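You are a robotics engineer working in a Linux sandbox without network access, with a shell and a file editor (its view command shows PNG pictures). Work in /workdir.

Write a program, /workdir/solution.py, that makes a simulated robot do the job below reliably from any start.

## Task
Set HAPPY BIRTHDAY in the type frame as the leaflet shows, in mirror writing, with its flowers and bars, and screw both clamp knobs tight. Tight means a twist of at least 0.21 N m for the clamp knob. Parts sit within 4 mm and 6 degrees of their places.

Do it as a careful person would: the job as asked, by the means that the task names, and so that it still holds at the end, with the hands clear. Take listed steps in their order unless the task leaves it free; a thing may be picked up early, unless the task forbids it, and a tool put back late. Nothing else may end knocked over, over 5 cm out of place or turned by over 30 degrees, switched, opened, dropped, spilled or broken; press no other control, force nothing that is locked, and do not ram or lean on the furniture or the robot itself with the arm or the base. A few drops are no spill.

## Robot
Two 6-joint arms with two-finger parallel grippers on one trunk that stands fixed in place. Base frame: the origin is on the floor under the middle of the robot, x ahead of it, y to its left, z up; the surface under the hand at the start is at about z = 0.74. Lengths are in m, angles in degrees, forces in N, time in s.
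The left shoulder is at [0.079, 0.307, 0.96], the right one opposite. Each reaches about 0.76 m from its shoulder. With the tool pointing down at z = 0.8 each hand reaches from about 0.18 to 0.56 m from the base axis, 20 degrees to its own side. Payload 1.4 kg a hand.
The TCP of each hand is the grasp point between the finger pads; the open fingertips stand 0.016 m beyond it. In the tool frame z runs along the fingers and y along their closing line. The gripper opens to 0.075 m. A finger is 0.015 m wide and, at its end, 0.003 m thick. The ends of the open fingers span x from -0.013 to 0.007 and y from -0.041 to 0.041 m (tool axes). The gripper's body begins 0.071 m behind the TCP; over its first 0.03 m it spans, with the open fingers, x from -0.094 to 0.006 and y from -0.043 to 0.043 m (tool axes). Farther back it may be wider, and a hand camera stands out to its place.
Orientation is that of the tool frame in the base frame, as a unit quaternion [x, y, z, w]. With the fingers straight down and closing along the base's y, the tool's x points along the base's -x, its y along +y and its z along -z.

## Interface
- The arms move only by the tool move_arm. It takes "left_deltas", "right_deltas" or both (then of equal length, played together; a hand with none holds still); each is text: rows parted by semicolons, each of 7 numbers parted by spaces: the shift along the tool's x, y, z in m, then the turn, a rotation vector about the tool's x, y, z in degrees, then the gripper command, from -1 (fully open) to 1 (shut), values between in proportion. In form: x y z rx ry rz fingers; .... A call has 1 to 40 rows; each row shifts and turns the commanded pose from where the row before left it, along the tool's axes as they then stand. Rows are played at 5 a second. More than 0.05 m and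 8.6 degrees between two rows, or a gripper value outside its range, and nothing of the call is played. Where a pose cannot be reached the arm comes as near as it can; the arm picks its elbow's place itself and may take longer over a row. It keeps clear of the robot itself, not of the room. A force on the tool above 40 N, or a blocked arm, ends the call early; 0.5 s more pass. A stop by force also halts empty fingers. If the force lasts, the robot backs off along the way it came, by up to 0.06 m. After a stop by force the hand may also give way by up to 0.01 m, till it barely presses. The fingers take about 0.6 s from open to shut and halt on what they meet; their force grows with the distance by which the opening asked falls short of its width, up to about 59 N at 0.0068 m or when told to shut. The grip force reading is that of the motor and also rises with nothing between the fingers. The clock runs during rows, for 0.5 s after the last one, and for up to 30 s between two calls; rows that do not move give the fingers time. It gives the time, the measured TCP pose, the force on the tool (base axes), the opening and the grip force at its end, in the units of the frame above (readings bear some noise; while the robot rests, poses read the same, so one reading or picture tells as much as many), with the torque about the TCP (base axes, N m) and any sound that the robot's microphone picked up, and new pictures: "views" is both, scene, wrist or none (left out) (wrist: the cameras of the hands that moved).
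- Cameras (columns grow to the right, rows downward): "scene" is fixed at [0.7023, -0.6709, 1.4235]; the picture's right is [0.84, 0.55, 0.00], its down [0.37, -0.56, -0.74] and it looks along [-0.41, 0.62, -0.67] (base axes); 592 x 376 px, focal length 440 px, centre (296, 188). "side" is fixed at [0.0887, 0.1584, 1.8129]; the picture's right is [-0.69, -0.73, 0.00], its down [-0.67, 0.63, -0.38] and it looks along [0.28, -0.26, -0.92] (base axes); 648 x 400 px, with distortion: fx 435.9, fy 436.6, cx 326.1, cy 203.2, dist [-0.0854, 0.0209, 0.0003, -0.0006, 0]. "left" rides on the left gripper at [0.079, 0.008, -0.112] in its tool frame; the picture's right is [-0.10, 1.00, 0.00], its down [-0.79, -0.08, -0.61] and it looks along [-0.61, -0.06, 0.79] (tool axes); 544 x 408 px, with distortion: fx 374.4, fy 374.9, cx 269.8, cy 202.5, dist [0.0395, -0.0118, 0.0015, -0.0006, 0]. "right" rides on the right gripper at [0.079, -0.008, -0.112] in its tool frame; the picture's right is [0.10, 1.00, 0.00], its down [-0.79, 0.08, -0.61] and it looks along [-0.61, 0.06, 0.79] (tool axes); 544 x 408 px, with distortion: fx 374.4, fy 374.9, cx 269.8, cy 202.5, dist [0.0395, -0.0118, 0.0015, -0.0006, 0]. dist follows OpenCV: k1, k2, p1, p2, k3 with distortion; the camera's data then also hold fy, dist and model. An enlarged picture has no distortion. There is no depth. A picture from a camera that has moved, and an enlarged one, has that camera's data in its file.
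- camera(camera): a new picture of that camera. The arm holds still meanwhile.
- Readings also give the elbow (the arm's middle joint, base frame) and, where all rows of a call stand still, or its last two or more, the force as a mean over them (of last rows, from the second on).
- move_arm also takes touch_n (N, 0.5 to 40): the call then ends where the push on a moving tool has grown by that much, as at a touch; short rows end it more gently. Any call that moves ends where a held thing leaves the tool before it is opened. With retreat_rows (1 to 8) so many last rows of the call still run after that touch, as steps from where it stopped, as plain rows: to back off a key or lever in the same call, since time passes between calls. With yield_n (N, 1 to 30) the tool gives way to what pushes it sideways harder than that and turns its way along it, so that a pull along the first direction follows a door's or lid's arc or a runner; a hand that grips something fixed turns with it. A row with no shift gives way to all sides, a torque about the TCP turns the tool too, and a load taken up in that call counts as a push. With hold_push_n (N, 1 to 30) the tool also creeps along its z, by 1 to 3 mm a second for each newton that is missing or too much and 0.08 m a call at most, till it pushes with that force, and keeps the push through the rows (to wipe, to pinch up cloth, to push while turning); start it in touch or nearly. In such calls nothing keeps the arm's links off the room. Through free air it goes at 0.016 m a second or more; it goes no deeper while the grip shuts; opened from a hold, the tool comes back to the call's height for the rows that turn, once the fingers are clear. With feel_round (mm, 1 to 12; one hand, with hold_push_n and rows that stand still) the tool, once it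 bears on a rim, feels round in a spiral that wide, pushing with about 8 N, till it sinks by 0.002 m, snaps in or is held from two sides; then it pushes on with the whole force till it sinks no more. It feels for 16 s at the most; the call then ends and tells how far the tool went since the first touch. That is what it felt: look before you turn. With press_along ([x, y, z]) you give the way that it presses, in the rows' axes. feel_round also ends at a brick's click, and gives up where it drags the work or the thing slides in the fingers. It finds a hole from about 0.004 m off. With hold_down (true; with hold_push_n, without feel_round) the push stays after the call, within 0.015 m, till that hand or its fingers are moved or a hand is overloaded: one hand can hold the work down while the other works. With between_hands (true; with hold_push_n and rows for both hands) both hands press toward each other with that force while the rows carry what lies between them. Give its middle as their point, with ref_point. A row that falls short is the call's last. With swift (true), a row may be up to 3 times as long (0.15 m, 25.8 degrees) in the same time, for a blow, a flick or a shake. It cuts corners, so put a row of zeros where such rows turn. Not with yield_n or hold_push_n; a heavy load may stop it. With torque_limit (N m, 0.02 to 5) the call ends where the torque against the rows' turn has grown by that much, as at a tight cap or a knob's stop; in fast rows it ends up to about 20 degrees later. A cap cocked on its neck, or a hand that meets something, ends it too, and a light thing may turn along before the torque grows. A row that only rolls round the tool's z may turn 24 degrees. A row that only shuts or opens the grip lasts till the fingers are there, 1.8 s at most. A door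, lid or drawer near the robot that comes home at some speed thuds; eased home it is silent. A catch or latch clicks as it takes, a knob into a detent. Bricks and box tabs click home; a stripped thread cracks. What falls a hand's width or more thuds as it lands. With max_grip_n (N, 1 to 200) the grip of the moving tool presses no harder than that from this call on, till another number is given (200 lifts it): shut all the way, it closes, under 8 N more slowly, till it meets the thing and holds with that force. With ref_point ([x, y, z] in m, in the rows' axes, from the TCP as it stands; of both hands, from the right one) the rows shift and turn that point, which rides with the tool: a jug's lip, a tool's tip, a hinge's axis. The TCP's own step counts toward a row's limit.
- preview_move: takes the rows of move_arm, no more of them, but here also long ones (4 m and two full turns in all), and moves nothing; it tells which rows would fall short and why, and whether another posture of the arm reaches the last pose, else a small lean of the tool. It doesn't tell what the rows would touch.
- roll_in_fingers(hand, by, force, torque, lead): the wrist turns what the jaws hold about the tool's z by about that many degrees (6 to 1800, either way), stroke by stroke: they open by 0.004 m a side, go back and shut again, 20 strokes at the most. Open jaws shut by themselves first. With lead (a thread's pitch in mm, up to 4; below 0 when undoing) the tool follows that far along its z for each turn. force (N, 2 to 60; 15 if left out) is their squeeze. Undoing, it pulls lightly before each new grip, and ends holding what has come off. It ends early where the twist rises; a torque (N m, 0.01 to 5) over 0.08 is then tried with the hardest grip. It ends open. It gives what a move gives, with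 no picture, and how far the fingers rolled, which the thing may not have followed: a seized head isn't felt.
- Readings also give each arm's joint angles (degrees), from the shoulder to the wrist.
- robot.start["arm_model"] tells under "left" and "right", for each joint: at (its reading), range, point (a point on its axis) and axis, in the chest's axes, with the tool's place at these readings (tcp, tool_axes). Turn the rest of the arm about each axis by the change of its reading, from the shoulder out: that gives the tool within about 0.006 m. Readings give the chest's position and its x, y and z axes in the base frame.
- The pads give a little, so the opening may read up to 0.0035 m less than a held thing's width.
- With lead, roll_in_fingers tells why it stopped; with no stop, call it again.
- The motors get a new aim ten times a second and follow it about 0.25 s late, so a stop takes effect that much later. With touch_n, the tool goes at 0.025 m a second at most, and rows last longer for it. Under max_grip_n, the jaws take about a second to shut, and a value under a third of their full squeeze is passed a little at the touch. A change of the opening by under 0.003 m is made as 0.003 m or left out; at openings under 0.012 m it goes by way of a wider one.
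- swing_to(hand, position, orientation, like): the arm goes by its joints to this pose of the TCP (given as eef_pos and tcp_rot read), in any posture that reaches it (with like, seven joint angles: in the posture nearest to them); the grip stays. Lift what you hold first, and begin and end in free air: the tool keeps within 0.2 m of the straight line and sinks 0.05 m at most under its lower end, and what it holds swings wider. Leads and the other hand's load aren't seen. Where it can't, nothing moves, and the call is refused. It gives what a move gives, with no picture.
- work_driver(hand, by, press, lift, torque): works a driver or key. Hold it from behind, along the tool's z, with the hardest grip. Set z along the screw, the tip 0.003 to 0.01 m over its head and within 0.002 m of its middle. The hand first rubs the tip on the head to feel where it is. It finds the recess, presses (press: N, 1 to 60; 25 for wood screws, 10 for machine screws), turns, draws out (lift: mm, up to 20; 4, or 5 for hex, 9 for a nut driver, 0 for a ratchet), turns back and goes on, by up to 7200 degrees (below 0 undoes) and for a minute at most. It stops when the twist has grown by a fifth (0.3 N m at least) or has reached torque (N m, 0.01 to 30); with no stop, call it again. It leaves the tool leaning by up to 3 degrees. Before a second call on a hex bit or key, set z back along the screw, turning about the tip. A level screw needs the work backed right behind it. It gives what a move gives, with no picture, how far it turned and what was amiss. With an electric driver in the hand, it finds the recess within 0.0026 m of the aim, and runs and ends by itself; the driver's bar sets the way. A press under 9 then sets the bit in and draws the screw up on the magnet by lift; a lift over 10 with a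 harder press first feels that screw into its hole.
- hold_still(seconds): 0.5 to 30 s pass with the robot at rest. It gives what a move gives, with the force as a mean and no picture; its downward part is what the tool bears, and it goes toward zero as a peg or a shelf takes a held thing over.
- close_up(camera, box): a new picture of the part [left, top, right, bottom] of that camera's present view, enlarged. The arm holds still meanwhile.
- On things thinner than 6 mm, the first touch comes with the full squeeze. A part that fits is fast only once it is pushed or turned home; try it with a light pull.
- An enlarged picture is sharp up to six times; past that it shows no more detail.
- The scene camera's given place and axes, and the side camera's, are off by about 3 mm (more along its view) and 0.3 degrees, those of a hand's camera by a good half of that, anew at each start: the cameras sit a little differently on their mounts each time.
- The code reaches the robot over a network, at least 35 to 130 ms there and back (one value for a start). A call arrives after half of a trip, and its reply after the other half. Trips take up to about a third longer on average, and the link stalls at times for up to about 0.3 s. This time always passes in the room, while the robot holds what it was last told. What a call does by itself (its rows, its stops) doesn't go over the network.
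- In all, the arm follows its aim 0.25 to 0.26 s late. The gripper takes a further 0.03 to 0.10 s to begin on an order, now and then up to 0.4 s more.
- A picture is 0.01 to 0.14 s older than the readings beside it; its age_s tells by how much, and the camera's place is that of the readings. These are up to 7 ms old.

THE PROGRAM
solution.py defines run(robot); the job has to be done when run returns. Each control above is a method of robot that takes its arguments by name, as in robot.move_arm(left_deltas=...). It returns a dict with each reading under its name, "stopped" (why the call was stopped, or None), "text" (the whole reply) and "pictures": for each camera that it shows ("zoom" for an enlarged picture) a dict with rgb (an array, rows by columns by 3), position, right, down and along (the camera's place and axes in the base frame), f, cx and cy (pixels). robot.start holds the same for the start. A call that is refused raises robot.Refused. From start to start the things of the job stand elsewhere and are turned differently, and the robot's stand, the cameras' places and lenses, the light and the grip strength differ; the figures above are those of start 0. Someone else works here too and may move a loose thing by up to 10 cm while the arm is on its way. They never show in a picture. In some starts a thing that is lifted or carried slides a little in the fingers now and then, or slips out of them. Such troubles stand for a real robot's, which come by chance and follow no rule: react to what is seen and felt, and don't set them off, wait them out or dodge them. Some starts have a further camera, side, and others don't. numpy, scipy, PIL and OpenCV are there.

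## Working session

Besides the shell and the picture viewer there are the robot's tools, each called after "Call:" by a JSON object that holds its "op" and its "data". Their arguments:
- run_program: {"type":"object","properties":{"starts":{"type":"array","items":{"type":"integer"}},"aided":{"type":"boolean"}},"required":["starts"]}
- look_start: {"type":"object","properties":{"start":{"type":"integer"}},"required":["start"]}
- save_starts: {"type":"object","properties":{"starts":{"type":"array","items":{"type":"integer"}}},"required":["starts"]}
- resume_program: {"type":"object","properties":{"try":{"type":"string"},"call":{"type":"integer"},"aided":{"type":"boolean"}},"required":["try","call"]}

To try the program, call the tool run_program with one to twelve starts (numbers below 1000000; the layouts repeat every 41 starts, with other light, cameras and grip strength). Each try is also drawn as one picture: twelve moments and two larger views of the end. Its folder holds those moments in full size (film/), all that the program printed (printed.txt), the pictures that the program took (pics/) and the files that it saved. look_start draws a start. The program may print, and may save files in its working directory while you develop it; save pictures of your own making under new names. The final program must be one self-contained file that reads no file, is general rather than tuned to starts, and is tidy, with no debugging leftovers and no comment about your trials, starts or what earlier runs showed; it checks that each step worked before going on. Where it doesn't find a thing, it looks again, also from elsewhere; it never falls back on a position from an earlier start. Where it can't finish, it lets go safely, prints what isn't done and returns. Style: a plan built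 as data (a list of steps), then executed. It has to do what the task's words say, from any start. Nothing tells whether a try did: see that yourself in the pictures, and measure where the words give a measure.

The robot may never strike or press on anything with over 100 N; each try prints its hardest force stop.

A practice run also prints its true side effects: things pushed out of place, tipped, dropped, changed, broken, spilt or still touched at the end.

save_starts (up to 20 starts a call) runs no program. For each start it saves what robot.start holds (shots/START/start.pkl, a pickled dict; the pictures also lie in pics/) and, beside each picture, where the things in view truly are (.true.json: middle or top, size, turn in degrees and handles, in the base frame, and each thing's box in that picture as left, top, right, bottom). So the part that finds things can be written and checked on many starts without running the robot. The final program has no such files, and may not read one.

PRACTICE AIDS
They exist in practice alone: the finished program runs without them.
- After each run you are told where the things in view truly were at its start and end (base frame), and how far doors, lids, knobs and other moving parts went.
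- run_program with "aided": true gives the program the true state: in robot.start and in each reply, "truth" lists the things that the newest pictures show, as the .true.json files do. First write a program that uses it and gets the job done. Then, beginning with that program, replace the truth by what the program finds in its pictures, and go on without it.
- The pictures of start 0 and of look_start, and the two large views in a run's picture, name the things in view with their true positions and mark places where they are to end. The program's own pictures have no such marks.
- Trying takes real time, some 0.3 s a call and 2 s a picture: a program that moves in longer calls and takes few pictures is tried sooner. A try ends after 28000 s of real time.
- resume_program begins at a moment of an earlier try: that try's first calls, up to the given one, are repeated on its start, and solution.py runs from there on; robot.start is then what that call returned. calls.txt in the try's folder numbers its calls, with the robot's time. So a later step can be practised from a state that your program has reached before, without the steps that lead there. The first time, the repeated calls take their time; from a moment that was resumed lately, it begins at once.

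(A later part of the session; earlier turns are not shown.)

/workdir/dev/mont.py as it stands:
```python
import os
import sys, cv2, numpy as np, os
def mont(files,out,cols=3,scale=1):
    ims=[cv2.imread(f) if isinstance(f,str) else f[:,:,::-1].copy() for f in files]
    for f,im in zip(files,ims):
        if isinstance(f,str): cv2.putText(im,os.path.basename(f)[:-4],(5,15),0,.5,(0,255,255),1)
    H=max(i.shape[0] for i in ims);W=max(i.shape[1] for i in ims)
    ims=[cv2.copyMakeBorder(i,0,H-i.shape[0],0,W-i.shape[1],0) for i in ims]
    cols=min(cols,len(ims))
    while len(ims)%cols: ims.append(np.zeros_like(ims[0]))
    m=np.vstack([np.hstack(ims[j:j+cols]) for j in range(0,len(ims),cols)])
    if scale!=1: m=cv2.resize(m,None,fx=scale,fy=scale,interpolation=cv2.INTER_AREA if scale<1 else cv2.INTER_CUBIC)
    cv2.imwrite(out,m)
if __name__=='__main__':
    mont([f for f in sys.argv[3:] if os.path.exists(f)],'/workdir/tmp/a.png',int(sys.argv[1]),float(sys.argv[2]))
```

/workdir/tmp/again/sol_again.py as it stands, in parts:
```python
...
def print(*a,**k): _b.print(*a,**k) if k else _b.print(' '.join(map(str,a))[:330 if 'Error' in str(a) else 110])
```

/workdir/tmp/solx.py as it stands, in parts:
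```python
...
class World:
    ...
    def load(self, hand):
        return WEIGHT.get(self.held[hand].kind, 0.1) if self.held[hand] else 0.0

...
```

```bash
cd /workdir; sed -n 1,320p src/g_job.py
```

```text
# ---------------------------------------------------------------- the job

PITCH, KNOB_SEATED = 1.0 * MM, 21 * MM
HARD_MOVE = 10
# Readings of the twist (N m) hold up to 0.1 of the joints' friction, and tight is 0.21.
RUNNING_TWIST, TIGHT_TWIST, FULL_TWIST = 0.15, 0.32, 0.4


class Typesetter:
    def __init__(self, robot):
        self.robot, self.world = robot, World()
        self.arms = {hand: Arm(robot, self.world, hand) for hand in SIDE}
        self.planner, self.dice = Planner(self.world), np.random.default_rng(0)
        self.busy, self.parts, self.lost_at, self.fallen = 'left', {}, {}, []

    def take_turn(self, hand):
        """The arm of this hand, with the other one out of its way."""
        for other in self.arms.values():
            if other.hand != hand:
                other.park()
        self.busy = hand
        return self.arms[hand]

    # Looking.

    def look(self, arm):
        """Take a picture with the arm's camera and learn from it; return the things that it showed."""
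        view = arm.view = arm.picture()
        self.world.aim(view)
        tool = arm.tool
        margin = grid([-.0015, .0015], [-.0015, .002], [-.0015, .0015])
        view.cover(apply(tool, prism(rectangle(0.096, 0.14, (-0.042, 0)), -0.09, -0.056)))
        for s in (-1, 1):
            view.cover(apply(tool, ((FINGER[:, None] + margin).reshape(-1, 3) + Y * arm.width / 2) * [1, s, 1]))
        if arm.held:
            view.balance(self.world.grey[arm.hand])
            self.check_grasp(arm, view)
            for hull in arm.held.shape.hulls:
                view.cover(apply(tool @ arm.grasp, (hull[:, None] + margin).reshape(-1, 3)))
        self.world.balance(view)
        view.things = self.world.observe(view)
        return view.things

    def check_grasp(self, arm, view):
        """See how the held thing lies between the fingers, and whether it has slid."""
        tool, thing = arm.tool, arm.held
        T = tool @ arm.first_grasp
        axes = carry(T[:3, 3] - apply(tool, TIP)) @ np.kron(np.eye(2), tool[:3, :3])
        pivot = 0.2 if thing.kind == 'knob' else 1
        stayed, slid = [fit_edges(view, thing.shape, T, axes @ np.diag((np.array(doubt) * spread(1, 1)) ** 2) @ axes.T, play, Solids([]))
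                        for doubt, play in (([0.8, 0.8, 0.6, 0.4, pivot, 0.4], 2 * MM), ([4, 1.2, 4, 0.8, 7 * pivot, 0.8], 9 * MM))]
        shares = [fit.share if fit is not None and fit.count >= 15 else 0 for fit in (stayed, slid)]
        self.log('  grasp', [fit and ((offset(arm.first_grasp, inv(tool) @ fit.T) / spread(1, 1)).round(1), round(float(fit.share), 2)) for fit in (stayed, slid)])
        if shares[1] > max(0.55, shares[0] + 0.12):
            arm.grasp = arm.first_grasp = inv(tool) @ slid.T
            arm.grasp_share = shares[1]
        elif shares[0] > max(0.5, arm.grasp_share - 0.05):
            arm.grasp, arm.grasp_share = inv(tool) @ stayed.T, max(shares[0], arm.grasp_share)

    def scan(self, points, weights, heights, earlier=()):
        """Look from wherever shows the most weight of these points, from another side than the earlier views; return the view."""
        world, best, centre = self.world, (0, None, None), weights @ points / weights.sum()
        for hand, arm in self.arms.items():
            n = 1500
            targets = points[self.dice.choice(len(points), n, p=weights / weights.sum())]
            yaws, leans, tilts = self.dice.uniform([-180, -25, -25], [180, 45, 25], (n, 3)).T * DEG
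            poses = np.array([downward(np.zeros(3), yaw, lean) @ turn(tilt * X) for yaw, lean, tilt in zip(yaws, leans, tilts)])
            sight = poses[:, :3, :3] @ [-0.45, 0, 0.893]
            eyes = targets + sight * (self.dice.uniform(*heights, n) / sight[:, 2])[:, None]
            poses[:, :3, 3] = eyes - poses[:, :3, :3] @ HAND_CAMERA[hand][:3, 3]
            costs = world.strain(hand, poses) + abs(world.angles_for(hand, poses) - world.angles(hand)).max(1) + 3 * (hand != self.busy)
            bulk, blind = arm.bulk()[::3], arm.blind_view()
            for k in np.flatnonzero(np.isfinite(costs))[:150]:
                body = apply(poses[k], bulk)
                if body[:, 2].min() > world.cruise + 0.005 and world.easel.gap(body).min() > 0.035 and (body[:, 1] * SIDE[hand]).min() > -0.25:
                    blind.T = poses[k] @ HAND_CAMERA[hand]
                    gain = weights @ (self.shown(blind, points) * np.minimum(blind.detail(points), 1 / heights[0] / 3)) / (1 + costs[k] / 12)
                    gain *= min([1] + [np.linalg.norm(unit(blind.eye - centre) - unit(view.eye - centre)) for view in earlier])
                    best = max(best, (gain, hand, poses[k]), key=lambda option: option[0])
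        if not best[0]:
            raise Trouble('there is no place left to look from')
        arm = self.take_turn(best[1])
        arm.rise()
        arm.opening = 0.0
        arm.travel(best[2])
        self.look(arm)
        return arm.view

    def shown(self, view, points):
        corners = points[:, None] + grid([-0.018, 0.018], [-0.018, 0.018], [0])
        return view.shows(corners).all(1) & (view.detail(points) > 0.7) & ~self.world.easel.hide(points, view.eye, 0.01)

    def overview(self):
        """The view from the fixed camera."""
        picture = self.robot.camera(camera='scene')['pictures']['scene']
        view = View(picture, 'scene')
        view.T = camera_pose(picture)
        self.world.balance(view)
        return view

    def search(self, found, near=None, most=30):
        """Scan the table till found() holds, first round the point near and where stray wood shows; return whether it holds."""
        world, centre, sightings = self.world, self.world.frame.T[:3, 3], []
        points = grid(*[np.arange(a, b, 0.025) for a, b in WORK_AREA.T], [TABLE + 0.015])
        points = points[(points[:, 0] > centre[0] - 0.22) & (remoteness(points) < 0.77) & (world.easel.gap(points) > 0.01)]
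        weights, interest = np.exp(-(np.linalg.norm(points - centre, axis=1) / 0.48) ** 4), np.full(len(points), 12.0)
        if near is not None:
            weights += 50 * np.exp(-((points - near)[:, :2] ** 2).sum(1) / 0.08 ** 2)
        for k in range(most):
            if found():
                break
            view = view if k else self.overview()
            sightings.append((view.eye, world.wood(view)))
            hinted = np.linalg.norm(points[:, None] - world.strays(sightings), axis=2).min(1, initial=1) < 0.03
            self.log('scan', dict(world.lacking()), hinted.sum())
            view = self.scan(points, weights + hinted * interest, (0.24, 0.34) if k < 15 and near is None else (0.2, 0.3))
            shown = self.shown(view, points)
            weights[shown] *= 0.15
            interest[shown & hinted] *= 0.5
        return found()

    def inspect(self, things):
        """Look at these things from close above; return the pose of each as it would be if it need not lie flat."""
        poses = dict.fromkeys(things)
        for _ in range(3):
            left = [thing for thing in things if poses[thing] is None]
            if left:
                points = np.vstack([apply(t.T, np.linspace(t.shape.corners.min(0), t.shape.corners.max(0), 5)[::4 if t.shape.radius < 0.05 else 1])
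                                    for t in left])
                view = self.scan(points, np.ones(len(points)), (0.17, 0.27))
                poses.update({thing: self.world.fit_freely(view, thing) for thing in left})
        return poses

    def locate(self, kind):
        """Find a thing that may lie anyhow by its colours, and view it from all sides; return its pose and whether it lies flat."""
        world, known, witnesses = self.world, list(self.world.things), []
        near = self.lost_at.get(kind, world.frame.T[:3, 3])
        points = grid(*[np.arange(a, b, 0.006) for a, b in WORK_AREA.T], TABLE + np.arange(9, 45, 7) * MM)
        points = points[world.easel.gap(points) > 0.01]
        signs, spots = np.zeros((0, len(points))), grid(*[np.arange(a + 0.04, b - 0.08, 0.025) for a, b in WORK_AREA.T], [TABLE + 0.015])
        weights, centre = np.exp(-np.linalg.norm((spots - near)[:, :2], axis=1) / 0.05), None
        for _ in range(24):
            if centre is None:
                view = self.scan(spots, weights, (0.2, 0.3))
                weights[self.shown(view, spots)] *= 0.1
            else:
                view = self.scan(centre + grid([-0.02, 0.02], [-0.02, 0.02], [0]) * (2 if kind in LONG else 0.5), np.ones(4),
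                                 (0.15, 0.25), [w.view for w in sharp])
            for thing in [t for t in world.things if t.kind == kind and t not in known]:
                world.remove(thing)
            witnesses.append(Witness(view, [t for t in world.things if t.sure], world.easel))
            signs = np.vstack([signs, witnesses[-1].signs(kind, points)])
            support = np.exp(np.nansum(np.log(signs + 0.03), 0) / (np.isfinite(signs).sum(0) + 1e-9)) * np.isfinite(signs).any(0)
            support *= (1 - 0.3 ** np.isfinite(signs).sum(0)) * (0.7 + 0.3 * np.exp(-np.linalg.norm(points - near, axis=1) / 0.15))
            k = next(k for k in np.argsort(-support) if witnesses[-1].room.gap(points[k:k + 1]) > 0)
            centre = points[k] if support[k] > 0.17 else None
            sharp = [w for w, sign in zip(witnesses, signs[:, k]) if sign > 0.1 and w.view.detail(points[k]) > 0.8]
            self.log('  locate', kind, points[k], round(support[k], 2), signs[:, k].round(2))
            if centre is not None and len(sharp) >= 4:
                self.lost_at[kind] = centre
                return find_pose(sharp, kind, centre, world.floor(centre))
        raise Trouble(f'no {kind} was found')

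    # Handling.

    def pick(self, arm, thing, grip, opening):
        """Close in on the thing, grip it and lift it."""
        self.lost_at[thing.kind] = thing.middle
        arm.rise()
        arm.opening = opening
        arm.travel(arm.above(thing.T @ grip.T))
        first_try, thing.failures = not thing.failures, (*thing.failures, thing.T @ grip.T)
        if thing not in self.look(arm) and (first_try or not thing.sure) and not grip.rough:
            thing.missed = 1
            raise Trouble(f'the {thing.kind} is not where it was')
        if not np.isfinite(self.planner.taking(thing.T, grip, thing)[0]):
            raise Trouble(f'something is in the way of the {thing.kind}')
        arm.glide(thing.T @ grip.T)
        seen = self.look(arm)
        self.log('  pick miss', thing in seen, (offset(thing.T @ grip.T, arm.tool) / spread(1, 1)).round(1))
        if arm.settle(thing.T @ grip.T, np.array([1.5, 1.5, 1.2, 2, 2, 2]) * spread(1, 1), TIP) > 4.5:
            raise Trouble(f'the hand does not get to the {thing.kind}')
        self.log('  pick set ', (offset(thing.T @ grip.T, arm.tool) / spread(1, 1)).round(1))
        grasp = inv(arm.tool) @ thing.T
        arm.fingers(0, max_grip_n=200)
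        self.log('  width', arm.width, grip.width, arm.reply[arm.hand + '_grip_force'])
        if not (6 * MM if grip.rough else grip.width - 2.8 * MM) < arm.width < grip.width + 2 * MM:
            arm.fingers(opening)
            thing.missed = 1
            raise Trouble(f'the fingers did not close on the {thing.kind}')
        self.world.remove(thing)
        thing.failures = ()
        grasp = shift(apply(grasp, grip.T[:3, 3]) * [1, 0, 1]) @ inv(grip.T)
        arm.take(thing, squared(grasp, thing.kind, arm.width) if grip.rough else grasp)
        arm.rise()
        self.look(arm)

    def lower(self, arm, seat, tolerance=np.array([1, 1.5, 1.5, 1, 2, 1.5])):
        """Bring the held thing into its seat."""
        world = self.world

        def tool_at(T):
            return world.frame.T @ T @ inv(arm.grasp)

        arm.travel(arm.above(tool_at(seat.clear[0])))
        self.look(arm)
        for T in seat.clear:
            if abs(offset(arm.tool, tool_at(T))[:3]).max() > 2 * MM:
                arm.glide(tool_at(T), pace=6 * MM)
                self.look(arm)
            self.log('  put miss', (offset(world.frame.T @ T, arm.tool @ arm.grasp) / spread(1, 1)).round(1))
            miss = arm.settle(tool_at(T), tolerance * spread(1, 1) * (1 if T is seat.clear[-1] else 1.6), arm.grasp[:3, 3])
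            self.log('  put set ', (offset(world.frame.T @ T, arm.tool @ arm.grasp) / spread(1, 1)).round(1))
            if miss > 3.5:
                raise Trouble(f'the {arm.held.kind} does not get to its place')
        arm.glide(*map(tool_at, seat.touch), pace=4 * MM, touching=True)
        self.log('  put down', (offset(world.frame.T @ seat.touch[-1], arm.tool @ arm.grasp) / spread(1, 1)).round(1))

    def put(self, arm, seat, rough=False):
        """Bring the held thing into its seat and let go; return whether it is seen to lie there."""
        world, thing = self.world, arm.held
        self.lower(arm, seat)
        if thing.placed and apply(world.in_frame(arm.tool @ arm.grasp), thing.shape.corners)[:, 2].min() > BED + 6.5 * MM:
            raise Trouble(f'the {thing.kind} does not go down into the frame')
        arm.fingers(arm.width + 2 * MM + 2 * seat.release)
        thing.T, thing.merit = world.frame.T @ seat.home, 1.0
        self.lost_at[thing.kind] = thing.middle
        world.add(thing, np.r_[2.5 * MM, 2.5 * MM, LYING_FLAT[2:5], (4 if rough else 1) * min(5 * DEG, 2 * MM / thing.shape.radius)])
        if seat.shove:
            arm.glide(shift(seat.shove * world.frame.T[:3, 0] + 1.5 * MM * (Y + Z)) @ arm.tool, pace=5 * MM, touching=True, rest=1)
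            arm.glide(shift(-4 * MM * world.frame.T[:3, 0]) @ arm.tool, rest=0, touching=True)
        if rough:
            arm.glide(arm.tool @ shift(-15 * MM * Z), rest=0, touching=True)
        arm.rise()
        seen = thing in self.look(arm)
        self.log('  lies', seen, (offset(world.frame.T @ seat.home, thing.T) / spread(1, 1)).round(1))
        return seen

    def lay_down(self, arm):
        """Lay the held thing on a free part of the table, as upright as the grasp allows; return whether it is seen to stand there."""
        planner, thing, grip = self.planner, arm.held, Grip(inv(arm.grasp), arm.width, 0)
        thing.placed = False
        seats = sorted(planner.set_downs(thing, arm.hand, grip, planner.free_spots(thing), arm.tool[:3, 3]), key=lambda s: s[0])
        if not seats:
            raise Trouble(f'there is no place to lay the {thing.kind} down')
        _, seat = min(seats[:25], key=lambda s: s[0] + planner.putting(s[1], grip, thing) + 3 * self.dice.random())
        self.log('lay down', thing.kind, round(_, 1), (self.world.frame.T @ seat.home)[:2, 3], seat.home[2, :3].round(2), seat.clear[0][2, :3].round(2))
        return self.put(arm, seat, True) and seat.home[2, 2] > 0.9

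    def stroke(self, stroke, moved, degrees):
        """Make a stroke that moves these things by their ways and may turn them so far; return the things seen afterwards."""
        arm, start = self.take_turn(stroke.hand), shift(stroke.start) @ stroke.T
        arm.rise()
        arm.opening = 0.0
        arm.travel(arm.above(start))
        self.look(arm)
        arm.glide(start)
        if arm.settle(start, spread(1.5, 3), TIP) > 4:
            raise Trouble('the fingers do not get to the start of their stroke')
        self.log('  stroke from', (offset(start, arm.tool) / spread(1, 1)).round(1))
        arm.glide(shift(stroke.end) @ stroke.T, pace=5 * MM, touching=True)
        self.log('  stroked', (offset(shift(stroke.end) @ stroke.T, arm.tool) / spread(1, 1)).round(1))
        arm.glide(shift(4 * MM * unit(stroke.start - stroke.end)) @ arm.tool, touching=True, rest=0)
        for thing, way in moved.items():
            thing.T = shift(way) @ thing.T
            self.world.loosen(thing, 2 + np.linalg.norm(way) / MM / 10, min(degrees, 3 * MM / thing.shape.radius / DEG))
        arm.rise()
        return self.look(arm)

    def push(self, start, end, moved):
        """Push with shut fingertips from one point of the frame to another."""
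        stroke = self.planner.pushing(*apply(self.world.frame.T, np.array([start, end])))
        self.log('push', stroke.cost, stroke.hand)
        if stroke.hand is None:
            raise Trouble('there is no room to push')
        self.stroke(stroke, moved, 4)

    def bring_in(self, thing, move):
        """Make this move with a thing that lies badly for the hands, or sweep it nearer if there is none or it is too hard."""
        stroke = self.planner.sweeping(thing) if move is None or move.cost > HARD_MOVE else Stroke(np.inf)
        self.log('bring in', thing.kind, thing.T[:2, 3], move and (round(move.cost, 1), move.hand, (move.T @ move.grip.T)[:3, 2], round(move.grip.cost, 1)),
                 stroke.hand and (round(stroke.cost, 1), stroke.hand, stroke.start, stroke.way, stroke.T[:3, 2], stroke.T[:3, 0]))
        if stroke.hand and (move is None or stroke.cost < move.cost - HARD_MOVE + 5):
            self.lost_at[thing.kind] = thing.middle + stroke.way
            thing.failures += (stroke.T,)
            thing.missed = thing not in self.stroke(stroke, {thing: stroke.way}, 15)
            thing.failures = thing.failures[:-1]
        elif move:
            self.make(move, True)
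        else:
            raise Trouble(f'the {thing.kind} is out of reach')

    def take_for(self, kind, seat):
        """Get a thing of this kind into a hand that can bring it into the seat; return that arm."""
        world = self.world
        for _ in range(10):
            if not self.search(lambda: world.loose(kind), self.lost_at.get(kind), 16):
                self.rescue(kind)
                continue
            move = self.planner.plan(world.loose(kind), seat, self.busy)
            if move is None or move.seat is None:
                thing = move.thing if move else world.loose(kind)[0]
                self.bring_in(thing, self.planner.cheapest(self.planner.rough_moves(thing), None))
                continue
            self.log('move', kind, move.hand, 'cost %.1f' % move.cost, 'direct' if move.seat is seat else 'relay', move.T[:2, 3], move.grip.T[:3, 3] / MM, move.grip.T[:3, 2], move.opening)
            arm = self.make(move, move.seat is not seat)
            if arm.held:
                return arm
        raise Trouble(f'the {kind} could not be taken')

    def make(self, move, relay):
        arm, move.thing.T = self.take_turn(move.hand), move.T
        self.pick(arm, move.thing, move.grip, move.opening)
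        if relay:
            move.thing.missed = not (self.lay_down(arm) if move.grip.rough else self.put(arm, move.seat))
        return arm

    def rescue(self, kind):
        """Find a fallen thing and turn it over, grip by grip, till it stands upright on the table."""
        world, failures = self.world, (np.eye(4),)
```

```bash
cd /workdir; sed -n 321,640p src/g_job.py
```

```text
        for _ in range(8):
            T, lies_flat = self.locate(kind)
            self.log('located', kind, lies_flat, apply(T, SHAPES[kind].middle), T[2, :3].round(2), round(heading(T) / DEG), find_pose.note)
            if lies_flat and world.floor(T[:3, 3]) == TABLE and (abs(T[2, 2]) if kind == 'bar' else T[2, 2]) > 0.9:
                return
            doubt = spread(1.5, 2 * MM / SHAPES[kind].radius / DEG) * ([1, 1, 0.3, 0.3, 0.3, 1] if lies_flat else 1)
            thing = world.add(Thing(kind, T, 1.0, failures=failures), doubt)
            try:
                move = self.planner.righting(thing)
                self.log('righting', move and (round(move.cost, 1), move.hand, move.grip.cost, (T @ move.grip.T)[:3, 2].round(2), move.seat.home[2, :3].round(2), move.seat.clear[0][2, :3].round(2)))
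                self.make(move, True) if move else self.bring_in(thing, None)
            finally:
                world.remove(thing)
        raise Trouble(f'the {kind} does not come upright')

    def let_go(self):
        """After trouble: lift the hands clear, and lay down on the table whatever they still hold."""
        self.arms[self.busy].command_known = False
        for arm in self.arms.values():
            if arm.dropped:
                self.lost_at[arm.dropped] = arm.tool[:3, 3]
                self.fallen, arm.dropped = self.fallen + [arm.dropped] * (arm.dropped not in self.fallen), None
            if arm.held:
                arm.fingers(0)
            elif arm.width > 6 * MM and not arm.opening:
                arm.fingers(arm.width + 10 * MM)
            arm.rise()
            thing = arm.held
            if thing and (not self.lay_down(arm) or thing.kind in self.fallen):
                self.world.remove(thing)
                self.fallen += [thing.kind] * (thing.kind not in self.fallen)

    def recover(self):
        self.let_go()
        while self.fallen:
            self.rescue(self.fallen[0])
            self.fallen.pop(0)

    # The steps.

    def find_frame(self):
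        """Find the frame and the leaflet behind it, from well above the table."""
        for arm in self.arms.values():
            arm.swing(ik(arm.hand, arm.home()))
        for x, y, yaw, hand in itertools.product((0.38, 0.3), (0.17, 0.06), (60, 30), SIDE):
            arm = self.take_turn(hand)
            arm.opening = 0.0
            arm.travel(downward([x, y * SIDE[hand], 0.93], -yaw * DEG * SIDE[hand], -5 * DEG))
            self.look(arm)
            if self.world.frame_guess is not None:
                break
        else:
            raise Trouble('the type frame was not found')
        frame, found = self.world.frame_guess, []
        for hand, lean in ((arm.hand, 35), *itertools.product(SIDE, (45, 25))):
            arm = self.take_turn(hand)
            arm.travel(downward([frame[0, 3] - 0.06, frame[1, 3] + 0.06 * SIDE[hand], 0.98], -15 * DEG * SIDE[hand], lean * DEG))
            self.look(arm)
            found.append(find_leaflet(arm.view, frame))
            if found[-1][0] > 0.55:
                break
        self.world.easel = EASEL.at(max(found, key=lambda entry: entry[0])[1])
        for _ in range(8):
            if self.world.frame is None:
                points = apply(self.world.frame_guess, grid([-0.08, 0, 0.08], [-0.1, 0, 0.1], [BED]))
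                self.scan(points, self.dice.uniform(0.5, 1, len(points)), (0.27, 0.38))
        if self.world.frame is None:
            raise Trouble('the type frame was not seen clearly')
        self.log('frame', self.world.frame.T[:3, 3], 'easel', [(m, T[:2, 3], heading(T)) for m, T in found])

    def find_parts(self):
        self.search(lambda: not self.world.lacking(), most=20)
        self.world.found_at = [thing.T[:2, 3] for thing in self.world.things]

    def fetch_far_parts(self):
        """While the frame is empty the hand can reach low over it: bring in the parts that lie behind it."""
        world, planner = self.world, self.planner
        for _ in range(24):
            far = [thing for kind in STOCK for thing in world.loose(kind) if world.in_frame(thing.T)[0, 3] > 0 and planner.takeable(thing) > 6]
            if not far:
                break
            thing = far[0]
            self.bring_in(thing, planner.cheapest(planner.rough_moves(thing), None))
            self.search(lambda: thing.sure or not world.lacking()[thing.kind], self.lost_at[thing.kind], 4)

    def set_part(self, name, kind, seat, place):
        """Bring a part into its seat in the frame and make sure that it lies flat there."""
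        arm = self.take_for(kind, seat)
        thing, thing.placed, thing.place = arm.held, True, place
        self.planner.failed_grips.append(inv(arm.grasp))
        seen = self.put(arm, seat) and kind not in LONG
        if not (seen or self.lies_flat(thing) or self.lies_flat(thing)):
            self.world.remove(thing)
            self.fallen.append(kind)
            raise Trouble(f'the {kind} does not lie flat in the frame')
        self.parts[name], self.planner.failed_grips = thing, []

    def lies_flat(self, thing):
        """Whether a close look shows the thing flat on the frame's bed."""
        T, corners = self.inspect([thing])[thing], thing.shape.corners
        self.log('  inspected', T is not None and apply(self.world.in_frame(T), corners[corners[:, 2] == 0])[:, 2].max() - BED, (offset(thing.place, self.world.in_frame(thing.T)) / spread(1, 1)).round(1))
        return T is not None and apply(self.world.in_frame(T), corners[corners[:, 2] == 0])[:, 2].max() < BED + 4.5 * MM

    def outline(self, name):
        """A part's corners, in the frame's axes."""
        thing = self.parts[name]
        return apply(self.world.in_frame(thing.T), thing.shape.corners)

    def lay_bar(self, row, x):
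        """Lay a spacing bar at x, or as far short of it as the arms need."""
        if row:
            face = min(self.outline(name)[:, 0].min() for name in self.parts) - BAR[1] / 2
            seats = [bar_seat(face, gap * MM, 0) for gap in (5, 8, 11, 14, 17, 20) if face - gap * MM > -0.035 or gap == 5]
        else:
            seats = [bar_seat(x, 4.5 * MM, 13.5 * MM)] + [bar_seat(x, gap * MM, 0) for gap in (12, 20, 28)]
        costs = [self.planner.seat_cost('bar', seat) + (3 if row else 4) * k for k, seat in enumerate(seats)]
        self.log('bar seats', costs)
        self.set_part(('bar', row), 'bar', seats[np.argmin(costs)], flat(x, 0, np.pi / 2, BED))

    def set_block(self, row, k, x, y):
        kind, bar = ROWS[row][k], self.world.in_frame(self.parts['bar', row].T)
        face = bar[0, 3] + (y - bar[1, 3]) * bar[0, 0] / bar[1, 0] - BAR[1] / 2
        backed = face > x + DEPTH / 2 - 4 * MM
        gap = max(0, self.outline((row, k - 1))[:, 1].max() - (y - WIDTH[kind] / 2)) if k else 0
        height = 13 if k == len(ROWS[row]) - 1 else 6 if k else 4
        seat = block_seat(face - DEPTH / 2, y, gap + 4 * MM, height * MM, (16 if backed else 13) * MM)
        self.set_part((row, k), kind, seat, flat(x, y, -np.pi / 2, BED))

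    def shortfall(self, name):
        """How far a part lies short of its place toward the far rail, at its worst corner."""
        thing = self.parts[name]
        return apply(thing.place, thing.shape.corners)[:, 0].min() - self.outline(name)[:, 0].min()

    def push_up(self, names, allowed):
        """Push those of these parts that lie short toward the far rail, with all that is before them."""
        for _ in range(2 * len(names) + 3):
            name = max(names, key=self.shortfall)
            thing, corners = self.parts[name], self.outline(name)
            self.log('short', [round(self.shortfall(n) / MM, 1) for n in names])
            if self.shortfall(name) < allowed:
                return
            y = corners[:, 1].mean()
            if thing.kind == 'bar':
                y += np.clip(8 * (corners[corners[:, 1] < y, 0].min() - corners[corners[:, 1] > y, 0].min()), -0.04, 0.04)
            home = apply(thing.place, thing.shape.corners)[:, 0].min()
            moved = {t: (self.world.frame.T @ t.place - t.T)[:3, 3] * X for t in self.parts.values() if t is thing or t.place[0, 3] > home + 0.02}
            self.push([corners[:, 0].min() - 11 * MM, y, BED + 7 * MM], [home + 4 * MM, y, BED + 7 * MM], moved)
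            self.inspect([thing])
        raise Trouble('the type does not close up')

    def lay_clamp(self, x):
        self.set_part('clamp', 'clamp', clamp_seat(x), flat(x, 0, np.pi / 2, BED))

    def roll(self, arm, stud, tool, yaws, heights, **options):
        """Turn the hand about a stud, from the first of these headings and heights of the knob to the second."""
        n = int(abs(yaws[1] - yaws[0]) / (7.5 * DEG)) + 3
        arm.follow([self.world.angles_for(arm.hand, self.world.frame.T @ flat(*stud, np.interp(s, (0, 1), yaws), np.interp(s, (0, 1), heights)) @ tool)
                    for s in eased(n)], **options)

    def start_knob(self, k):
        """Press a knob onto its stud and turn it till a light pull shows that the thread has caught."""
        world, stud = self.world, STUDS[k]
        arm = self.take_for('knob', knob_seat(stud))
        for aside in grid([0, -1, 1], [0, -1, 1])[[0, 0, 1, 2, 3, 6, 0]] * 1.2 * MM:
            yaws = self.planner.swivel(arm.hand, stud, inv(arm.grasp))
            seat = knob_seat(stud + aside, yaws[0])
            self.lower(arm, seat, np.array([0.6, 0.6, 1.5, 1, 1, 4]))
            self.log('knob pressed', np.array(yaws) / DEG, world.in_frame(arm.tool @ arm.grasp)[:3, 3] / MM)
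            self.roll(arm, stud, inv(arm.grasp), yaws, [seat.touch[0][2, 3]] * 2, touching=True)
            low = arm.tool
            arm.glide(shift(7 * MM * Z) @ low, pace=3 * MM, touching=True)
            self.log('knob pulled', world.in_frame(low @ arm.grasp)[:3, 3] / MM, (arm.tool - low)[:3, 3] / MM, arm.reply[arm.hand + '_contact_force'])
            if (arm.tool - low)[2, 3] < 3 * MM and world.in_frame(low @ arm.grasp)[2, 3] < STUD_TOP - MM:
                thing, thing.placed, thing.T = arm.held, True, world.frame.T @ flat(*stud, 0, STUD_TOP - 5 * MM)
                arm.glide(low, pace=3 * MM, touching=True, rest=0)
                arm.fingers(2 * (KNOB_RADIUS + seat.release))
                self.parts['knob', k] = world.add(thing, np.r_[0.3 * MM, 0.3 * MM, 1.5 * MM, LYING_FLAT[3:5], DEG])
                return
        raise Trouble('the knob does not catch on its stud')

    def grip_knob(self, arm, k, tool, yaw, force, look):
        """Take hold of a knob on its stud with the hand at this heading; return the knob's height."""
        world, stud, thing = self.world, STUDS[k], self.parts['knob', k]
        height, opening = world.in_frame(thing.T)[2, 3], 2 * KNOB_RADIUS + 12 * MM
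        goal = world.frame.T @ flat(*stud, yaw, height) @ tool
        now = world.in_frame(arm.tool @ inv(tool))
        if arm.opening > 2 * KNOB_RADIUS and np.linalg.norm(now[:3, 3] - [*stud, height]) < 0.01 and now[2, 2] > np.cos(4 * DEG):
            arm.opening = opening
            self.roll(arm, stud, tool, (yaw + 0.3 - (yaw + 0.3 - heading(now)) % (2 * np.pi), yaw), [height] * 2, rest=1)
            arm.command_known = False
        else:
            arm.rise()
            arm.opening = opening
            arm.travel(arm.above(goal))
            self.look(arm)
            arm.glide(goal)
        if look:
            seen = thing in self.look(arm)
            height = max(POST_TOP, world.in_frame(thing.T)[2, 3])
            self.log('  knob seen', seen, (world.in_frame(thing.T)[:3, 3] / MM).round(1))
        miss = arm.settle(world.frame.T @ flat(*stud, yaw, height) @ tool, np.array([1.8, 1.8, 1.8, 2, 2, 5]) * spread(1, 1), TIP)
        arm.fingers(0, max_grip_n=force)
        self.log('  knob grip', miss, arm.width)
        if abs(arm.width - 2 * KNOB_RADIUS) > 3 * MM:
            raise Trouble('the fingers did not close on the knob')
        return height

    def tighten_knob(self, k):
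        """Run a knob down stroke by stroke till it resists; then draw it up in small steps with the full grip, reading the twist."""
        world, stud, thing = self.world, STUDS[k], self.parts['knob', k]
        options = [(cost + SWITCH_COST * (hand != self.busy), hand, grip.T) for hand in SIDE
                   for cost, grip in zip(self.planner.final_grips(hand, thing, knob_seat(stud)), GRIPS['knob'])]
        _, hand, tool = min(options, key=lambda option: option[0])
        arm, (first, last), resists = self.take_turn(hand), self.planner.swivel(hand, stud, tool), False
        for count in range(int(8 * 2 * np.pi / (first - last)) + 5):
            height = self.grip_knob(arm, k, tool, first, 200 if resists else 35, resists or count % 2 == 0)
            yaws, twists = np.arange(first, max(last, first - 70 * DEG), -4 * DEG) if resists else np.linspace(first, last, 4), [0]
            for step in zip(yaws, yaws[1:]):
                self.roll(arm, stud, tool, step, [height - 0.5 * MM] * 2, touching=True, rest=0)
                twists.append(arm.reply[hand + '_ft_torque'][2])
                if min(twists[-2:]) > FULL_TWIST if resists else twists[-1] > RUNNING_TWIST:
                    break
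            self.log('stroke', resists, round(height / MM, 1), np.array([first, step[1]]) / DEG, twists[1:], arm.width)
            arm.fingers(2 * KNOB_RADIUS + 12 * MM)
            if resists and max(map(min, twists, twists[1:])) > TIGHT_TWIST and height < KNOB_SEATED + 2 * MM:
                return arm.rise()
            thing.T = shift(-min(PITCH * (first - step[1]) / (2 * np.pi), height - POST_TOP) * Z) @ thing.T
            world.cov[world.slots[thing][2], world.slots[thing][2]] += (0.4 * MM) ** 2
            resists = max(twists) > RUNNING_TWIST
        raise Trouble('the knob does not come tight')

    def proof_read(self):
        """See that every part lies flat in its place."""
        parts = {thing for thing in self.parts.values() if thing.place is not None}
        for thing in parts:
            self.world.loosen(thing, 1, 0.7 * MM / thing.shape.radius / DEG)
        unseen, views = {thing for thing in parts if thing.kind in WIDTH}, []
        while unseen and len(views) < 4:
            points = np.array([thing.middle for thing in unseen])
            views.append(self.scan(points, np.ones(len(points)), (0.2, 0.28), views))
            unseen -= views[-1].things
        misses = {thing: offset(thing.place, self.world.in_frame(thing.T)) for thing in parts}
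        self.log('proof', [(thing.kind, *(misses[thing][[0, 1, 5]] / [MM, MM, DEG]).round(1)) for thing in parts if np.linalg.norm(misses[thing][:2]) > 1.5 * MM], [t.kind for t in unseen])
        for thing, miss in misses.items():
            if thing in unseen or np.linalg.norm(miss[:3]) > 4 * MM or abs(miss[5]) > 6 * DEG:
                raise Trouble(f'the {thing.kind} is not in its place')

    def finish(self):
        for arm in self.arms.values():
            arm.park()


def make_plan():
    """The steps, each as its description, its method and that method's arguments."""
    steps = [('find the type frame', Typesetter.find_frame, ()), ('find the parts', Typesetter.find_parts, ()),
             ('fetch the parts behind the frame', Typesetter.fetch_far_parts, ())]
    x = INSIDE[0]
    for row, text in enumerate(ROWS):
        steps.append((f'lay spacing bar {row + 1}', Typesetter.lay_bar, (row, x - BAR[1] / 2)))
        if row:
            steps.append(('close up the first row', Typesetter.push_up, ([('bar', row)], 1.5 * MM)))
        x, y = x - BAR[1] - DEPTH, -INSIDE[1]
        for k, kind in enumerate(text):
            steps.append((f'set {kind} of {text}', Typesetter.set_block, (row, k, x + DEPTH / 2, y + WIDTH[kind] / 2)))
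            y += WIDTH[kind]
    steps += [('close up the second row', Typesetter.push_up, ([(1, k) for k in range(len(ROWS[1]))], 2 * MM)),
              ('lay the clamp bar', Typesetter.lay_clamp, (x - CLAMP[1] / 2,))]
    for k in range(len(STUDS)):
        steps += [(f'start knob {k + 1} on its stud', Typesetter.start_knob, (k,)), (f'screw knob {k + 1} tight', Typesetter.tighten_knob, (k,))]
    return steps + [('check the forme', Typesetter.proof_read, ()), ('take the hands clear', Typesetter.finish, ())]


PLAN = make_plan()
ATTEMPTS = 7


def carry_out(job, step):
    """Do one step, recovering and trying again after trouble; return the last trouble if it stays undone."""
    _, method, arguments = step
    job.arms[job.busy].command_known, trouble = False, None
    for _ in range(ATTEMPTS):
        try:
            if trouble:
                job.recover()
            return method(job, *arguments)
        except (Trouble, job.robot.Refused) as error:
            job.log('TROUBLE', step[0], error)
            trouble = error
    return trouble


def run(robot):
    job = Typesetter(robot)
    for k, step in enumerate(PLAN):
        job.log('==', step[0])
        trouble = carry_out(job, step)
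        if trouble:
            carry_out(job, ('let go', Typesetter.let_go, ()))
            carry_out(job, PLAN[-1])
            print(f'Stopped: {trouble}. Not done: ' + '; '.join(text for text, _, _ in PLAN[k:]) + '.')
            return
    print('The type is set and both knobs are tight.')
```

```bash
cd /workdir; ls runs/031_start17 | head -30; ls runs/031_start17/film; cat dev/s.sh; X='miss|put set|pick set|width|grasp|put down' W=260 sh dev/s.sh 031_start17 0 200 | head -80
```

```text
calls.txt
film
film.png
log.pkl
o0006.jpg
o0009.jpg
o0012.jpg
o0015.jpg
o0018.jpg
o0020.jpg
o0022.jpg
o0028.jpg
o0031.jpg
o0033.jpg
o0035.jpg
o0037.jpg
o0039.jpg
o0041.jpg
o0043.jpg
o0045.jpg
o0047.jpg
o0050.jpg
o0054.jpg
o0060.jpg
o0062.jpg
o0068.jpg
o0071.jpg
o0073.jpg
o0085.jpg
o0090.jpg
00_0s.png
01_58s.png
02_127s.png
03_203s.png
04_325s.png
05_499s.png
06_767s.png
07_951s.png
08_1171s.png
09_1341s.png
10_1541s.png
11_1866s.png
#!/bin/sh
# compact log: s.sh run [from] [to]
awk -v a=${2:-0} -v b=${3:-99999} '$1>=a && $1<=b' runs/$1/out.txt | grep -vE "${X:-pick (miss|set)|put (miss|set)|  grasp|  width|bar seats}" | sed 's/np.float64//g; s/  */ /g' | cut -c1-${W:-170}
 0 0 == find the type frame
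 22 57 frame [0.506 0.052 0.74 ] easel [((0.7170036864507056), array([0.696, 0.052]), (0.0))]
 22 57 == find the parts
 23 57 scan {'*': 1, 'H': 1, 'A': 1, 'Y': 1, 'R': 1, 'D': 1, 'bar': 2, 'clamp': 1, 'knob': 2} 64
 28 73 scan {'*': 1, 'A': 1, 'Y': 1, 'R': 1, 'bar': 2, 'knob': 1} 35
 31 84 scan {'*': 1, 'A': 1, 'Y': 1, 'R': 1, 'bar': 2, 'knob': 1} 51
 33 91 scan {'*': 1, 'A': 1, 'R': 1, 'bar': 2, 'knob': 1} 58
 35 95 scan {'*': 1, 'A': 1, 'R': 1, 'bar': 2, 'knob': 1} 68
 37 99 scan {'*': 1, 'R': 1, 'bar': 2, 'knob': 1} 68
 39 103 scan {'*': 1, 'R': 1, 'bar': 1, 'knob': 1} 42
 41 110 scan {'bar': 1, 'knob': 1} 33
 43 114 scan {'bar': 1, 'knob': 1} 37
 45 117 scan {'knob': 1} 9
 47 122 scan {'knob': 1} 9
 50 132 == fetch the parts behind the frame
 50 132 bring in knob [ 0.779 -0.226] None ((-2.9), 'right', array([ 0.786, -0.184, 0.757]), array([-0.007, -0.041, 0. ]), array([ 0.889, -0.064, -0.454]), array([ 0.071, 0.997, -0. ]))
 56 144 stroke from [ 1.1 -0.2 -0.6 0.2 -0.2 -0. ]
 57 147 stroked [ 1.2 4.2 2.9 0.4 -0.9 0.6]
 60 150 bring in knob [ 0.783 -0.252] None ((-2.6), 'right', array([ 0.797, -0.228, 0.752]), array([-0.021, -0.036, 0. ]), array([ 0.865, 0.212, -0.454]), array([ 0.238, -0.971, -0. ]))
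 64 165 stroke from [-1.2 0.1 -1.1 0.2 0.9 0.2]
 65 168 stroked [-0.3 4.2 -2.6 0.2 0.3 0.6]
 69 172 scan {'knob': 1} 14
 71 176 bring in knob [ 0.774 -0.284] None ((-5.7), 'right', array([ 0.792, -0.263, 0.752]), array([-0.027, -0.032, 0. ]), array([ 0.874, 0.174, -0.454]), array([ 0.073, -0.97 , -0.231]))
 81 196 stroke from [ 0.6 -0.1 2.8 0.2 -0.9 0.4]
 82 199 stroked [ 4.6 3.7 10.1 0.1 -2.1 0.8]
 86 202 scan {'knob': 1} 17
 90 208 bring in knob [ 0.779 -0.289] None ((-4.3), 'right', array([ 0.797, -0.267, 0.752]), array([-0.027, -0.032, 0. ]), array([ 0.875, 0.169, -0.454]), array([ 0.067, -0.971, -0.231]))
 97 224 stroke from [-0.4 -0.3 -1.1 -0. -0.1 -0.1]
 98 227 stroked [-0.7 3.6 -3.3 0.1 0.2 0.5]
 101 231 bring in knob [ 0.768 -0.317] None ((-10.8), 'right', array([ 0.8 , -0.317, 0.752]), array([-0.042, 0. , 0. ]), array([ 0.83 , -0.325, -0.454]), array([ 0.365, 0.931, -0. ]))
 104 247 stroke from [-0.1 0.4 1.1 -0. -0.2 0. ]
 105 250 stroked [ 4.2 0. 8. -0. -1.7 -0. ]
 108 253 bring in knob [ 0.751 -0.316] ((6.1), 'right', array([ 0.778, -0.008, -0.629]), 2.6) None
 115 265 TROUBLE fetch the parts behind the frame the fingers did not close on the knob
 118 269 == lay spacing bar 1
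 118 269 bar seats [(3.293233627717872), (5.283307020995214), (9.02342472846174), (12.799784520245177)]
 118 269 move bar left cost 4.3 direct [0.468 0.463] [24.533 -0. 22.377] [-0.342 0. -0.94 ] 0.036000000000000004
 145 311 lies True [-0.3 -0.7 -0. 0. 0. -0.1]
 147 315 inspected -0.00012080753121809264 [-0.3 0. -0. -0.1 -0. -0.1]
 147 315 == set * of *HAPPY*
 147 315 move * left cost 0.6 direct [0.321 0.204] [-7.134 0. 25.256] [ 0.5 0. -0.866] 0.0479
 170 347 lies False [-0.1 0.1 0. -0. 0. 0. ]
 172 351 inspected 0.0010935535589032914 [-0.2 -0.2 -0. -0. -0. 0.6]
 172 351 == set H of *HAPPY*
 172 351 move H left cost 1.8 direct [0.562 0.222] [-7.134 0. 25.256] [ 0.5 0. -0.866] 0.0479
 194 385 lies True [ 0.4 1.4 0. 0. -0. 0.6]
 194 385 == set A of *HAPPY*
 194 385 move A left cost 0.1 direct [0.401 0.243] [-4.533 0. 26.277] [ 0.342 0. -0.94 ] 0.0479
```

View /workdir/runs/031_start17/film.png

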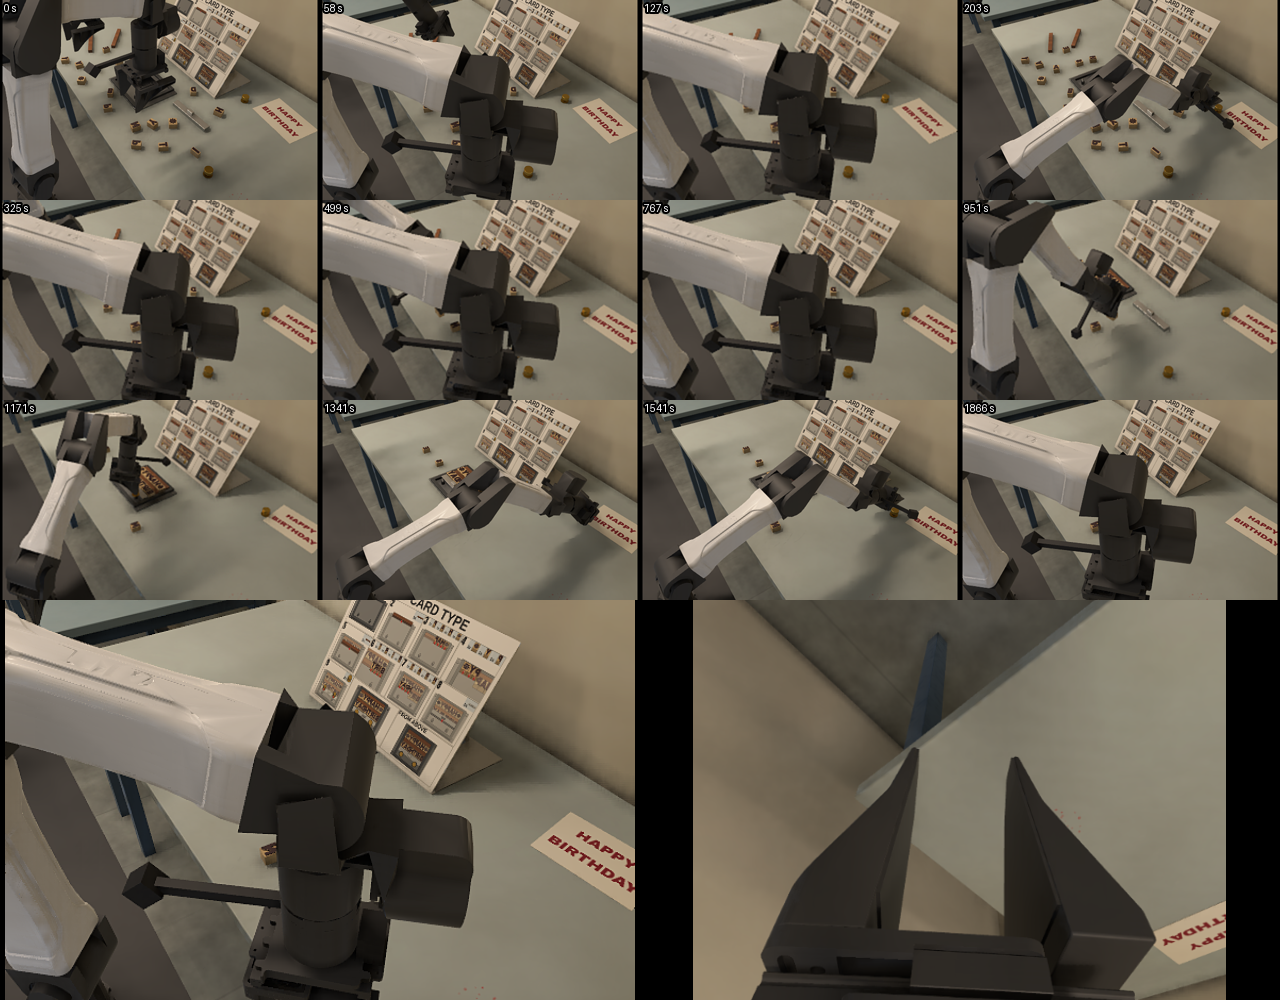

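```bash
cd /workdir; ls shots | tr '\n' ' '; python3 - <<'E'
import json,glob,os
import numpy as np
for s in sorted(os.listdir('shots'),key=int):
    things={}
    for f in glob.glob(f'shots/{s}/pics/*.true.json'):
        d=json.load(open(f))
        L=d if isinstance(d,list) else d.get('things',d)
        for t in L:
            things[t['name']]=t
    if s=='0': print({k:v for k,v in things.items() if 'proof' in k or 'card' in k or 'leaf' in k})
    p=[v for k,v in things.items() if 'proof' in k]
    fr=[v for k,v in things.items() if 'frame' in k or 'chase' in k]
    print(s,[ (v.get('middle') or v.get('top'),v.get('size'),v.get('turn')) for v in p],[v.get('middle') or v.get('top') for v in fr])
E
```

```text
0 1 10 11 12 13 14 15 16 17 18 19 2 3 4 5 6 7 8 9 {}
0 [] []
1 [] []
2 [] []
3 [] []
4 [] []
5 [] []
6 [] []
7 [] []
8 [] []
9 [] []
10 [] []
11 [] []
12 [] []
13 [] []
14 [] []
15 [] []
16 [] []
17 [] []
18 [] []
19 [] []
```

```bash
cd /workdir; ls shots/17 shots/17/pics; python3 - <<'E'
import json,glob,os
d=json.load(open(glob.glob('shots/17/pics/*scene*.true.json')[0]))
print(type(d), str(d)[:1200])
E
python3 dev/mont.py 4 0.6 $(for s in 0 1 2 3 4 5 6 7 8 9 10 11 12 13 14 15 16 17 18 19; do ls shots/$s/pics/*scene.png; done)
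```

```text
shots/17:
pics
start.pkl

shots/17/pics:
000_left.json
000_left.png
000_left.true.json
000_right.json
000_right.png
000_right.true.json
000_scene.json
000_scene.png
000_scene.true.json
000_side.json
000_side.png
000_side.true.json
<class 'dict'> {'time_s': 0.0, 'things': [{'name': 'flower type block', 'centre': [0.497, -0.182, 0.752], 'size': [0.027, 0.03, 0.023], 'yaw': 149.0, 'tilt': 0, 'foot_top_z': [0.74, 0.763], 'box': [312, 222, 329, 242]}, {'name': 'letter h type block', 'centre': [0.66, -0.229, 0.752], 'size': [0.022, 0.03, 0.023], 'yaw': -159.0, 'tilt': 0, 'foot_top_z': [0.74, 0.763], 'box': [396, 201, 417, 222]}, {'name': 'letter a type block', 'centre': [0.413, 0.241, 0.752], 'size': [0.024, 0.03, 0.023], 'yaw': -21.0, 'tilt': 0, 'foot_top_z': [0.74, 0.763]}, {'name': 'letter p type block', 'centre': [0.349, 0.002, 0.752], 'size': [0.019, 0.03, 0.023], 'yaw': 69.0, 'tilt': 0, 'foot_top_z': [0.74, 0.763], 'box': [189, 195, 207, 212]}, {'name': 'letter p type block', 'centre': [0.351, -0.194, 0.752], 'size': [0.019, 0.03, 0.023], 'yaw': 50.0, 'tilt': 0, 'foot_top_z': [0.74, 0.763], 'box': [241, 263, 262, 282]}, {'name': 'letter y type block', 'centre': [0.327, 0.374, 0.752], 'size': [0.023, 0.03, 0.023], 'yaw': -117.0, 'tilt': 0, 'foot_top_z': [0.74, 0.763], 'box': [110, 106, 126, 121]}, {'name': 'flower type block', 'centre': [0.333, 0.202, 0.752], 'size': [0.027, 0.03, 0.023], 'yaw': -38.0, 'tilt': 0, 'foot_top_
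```

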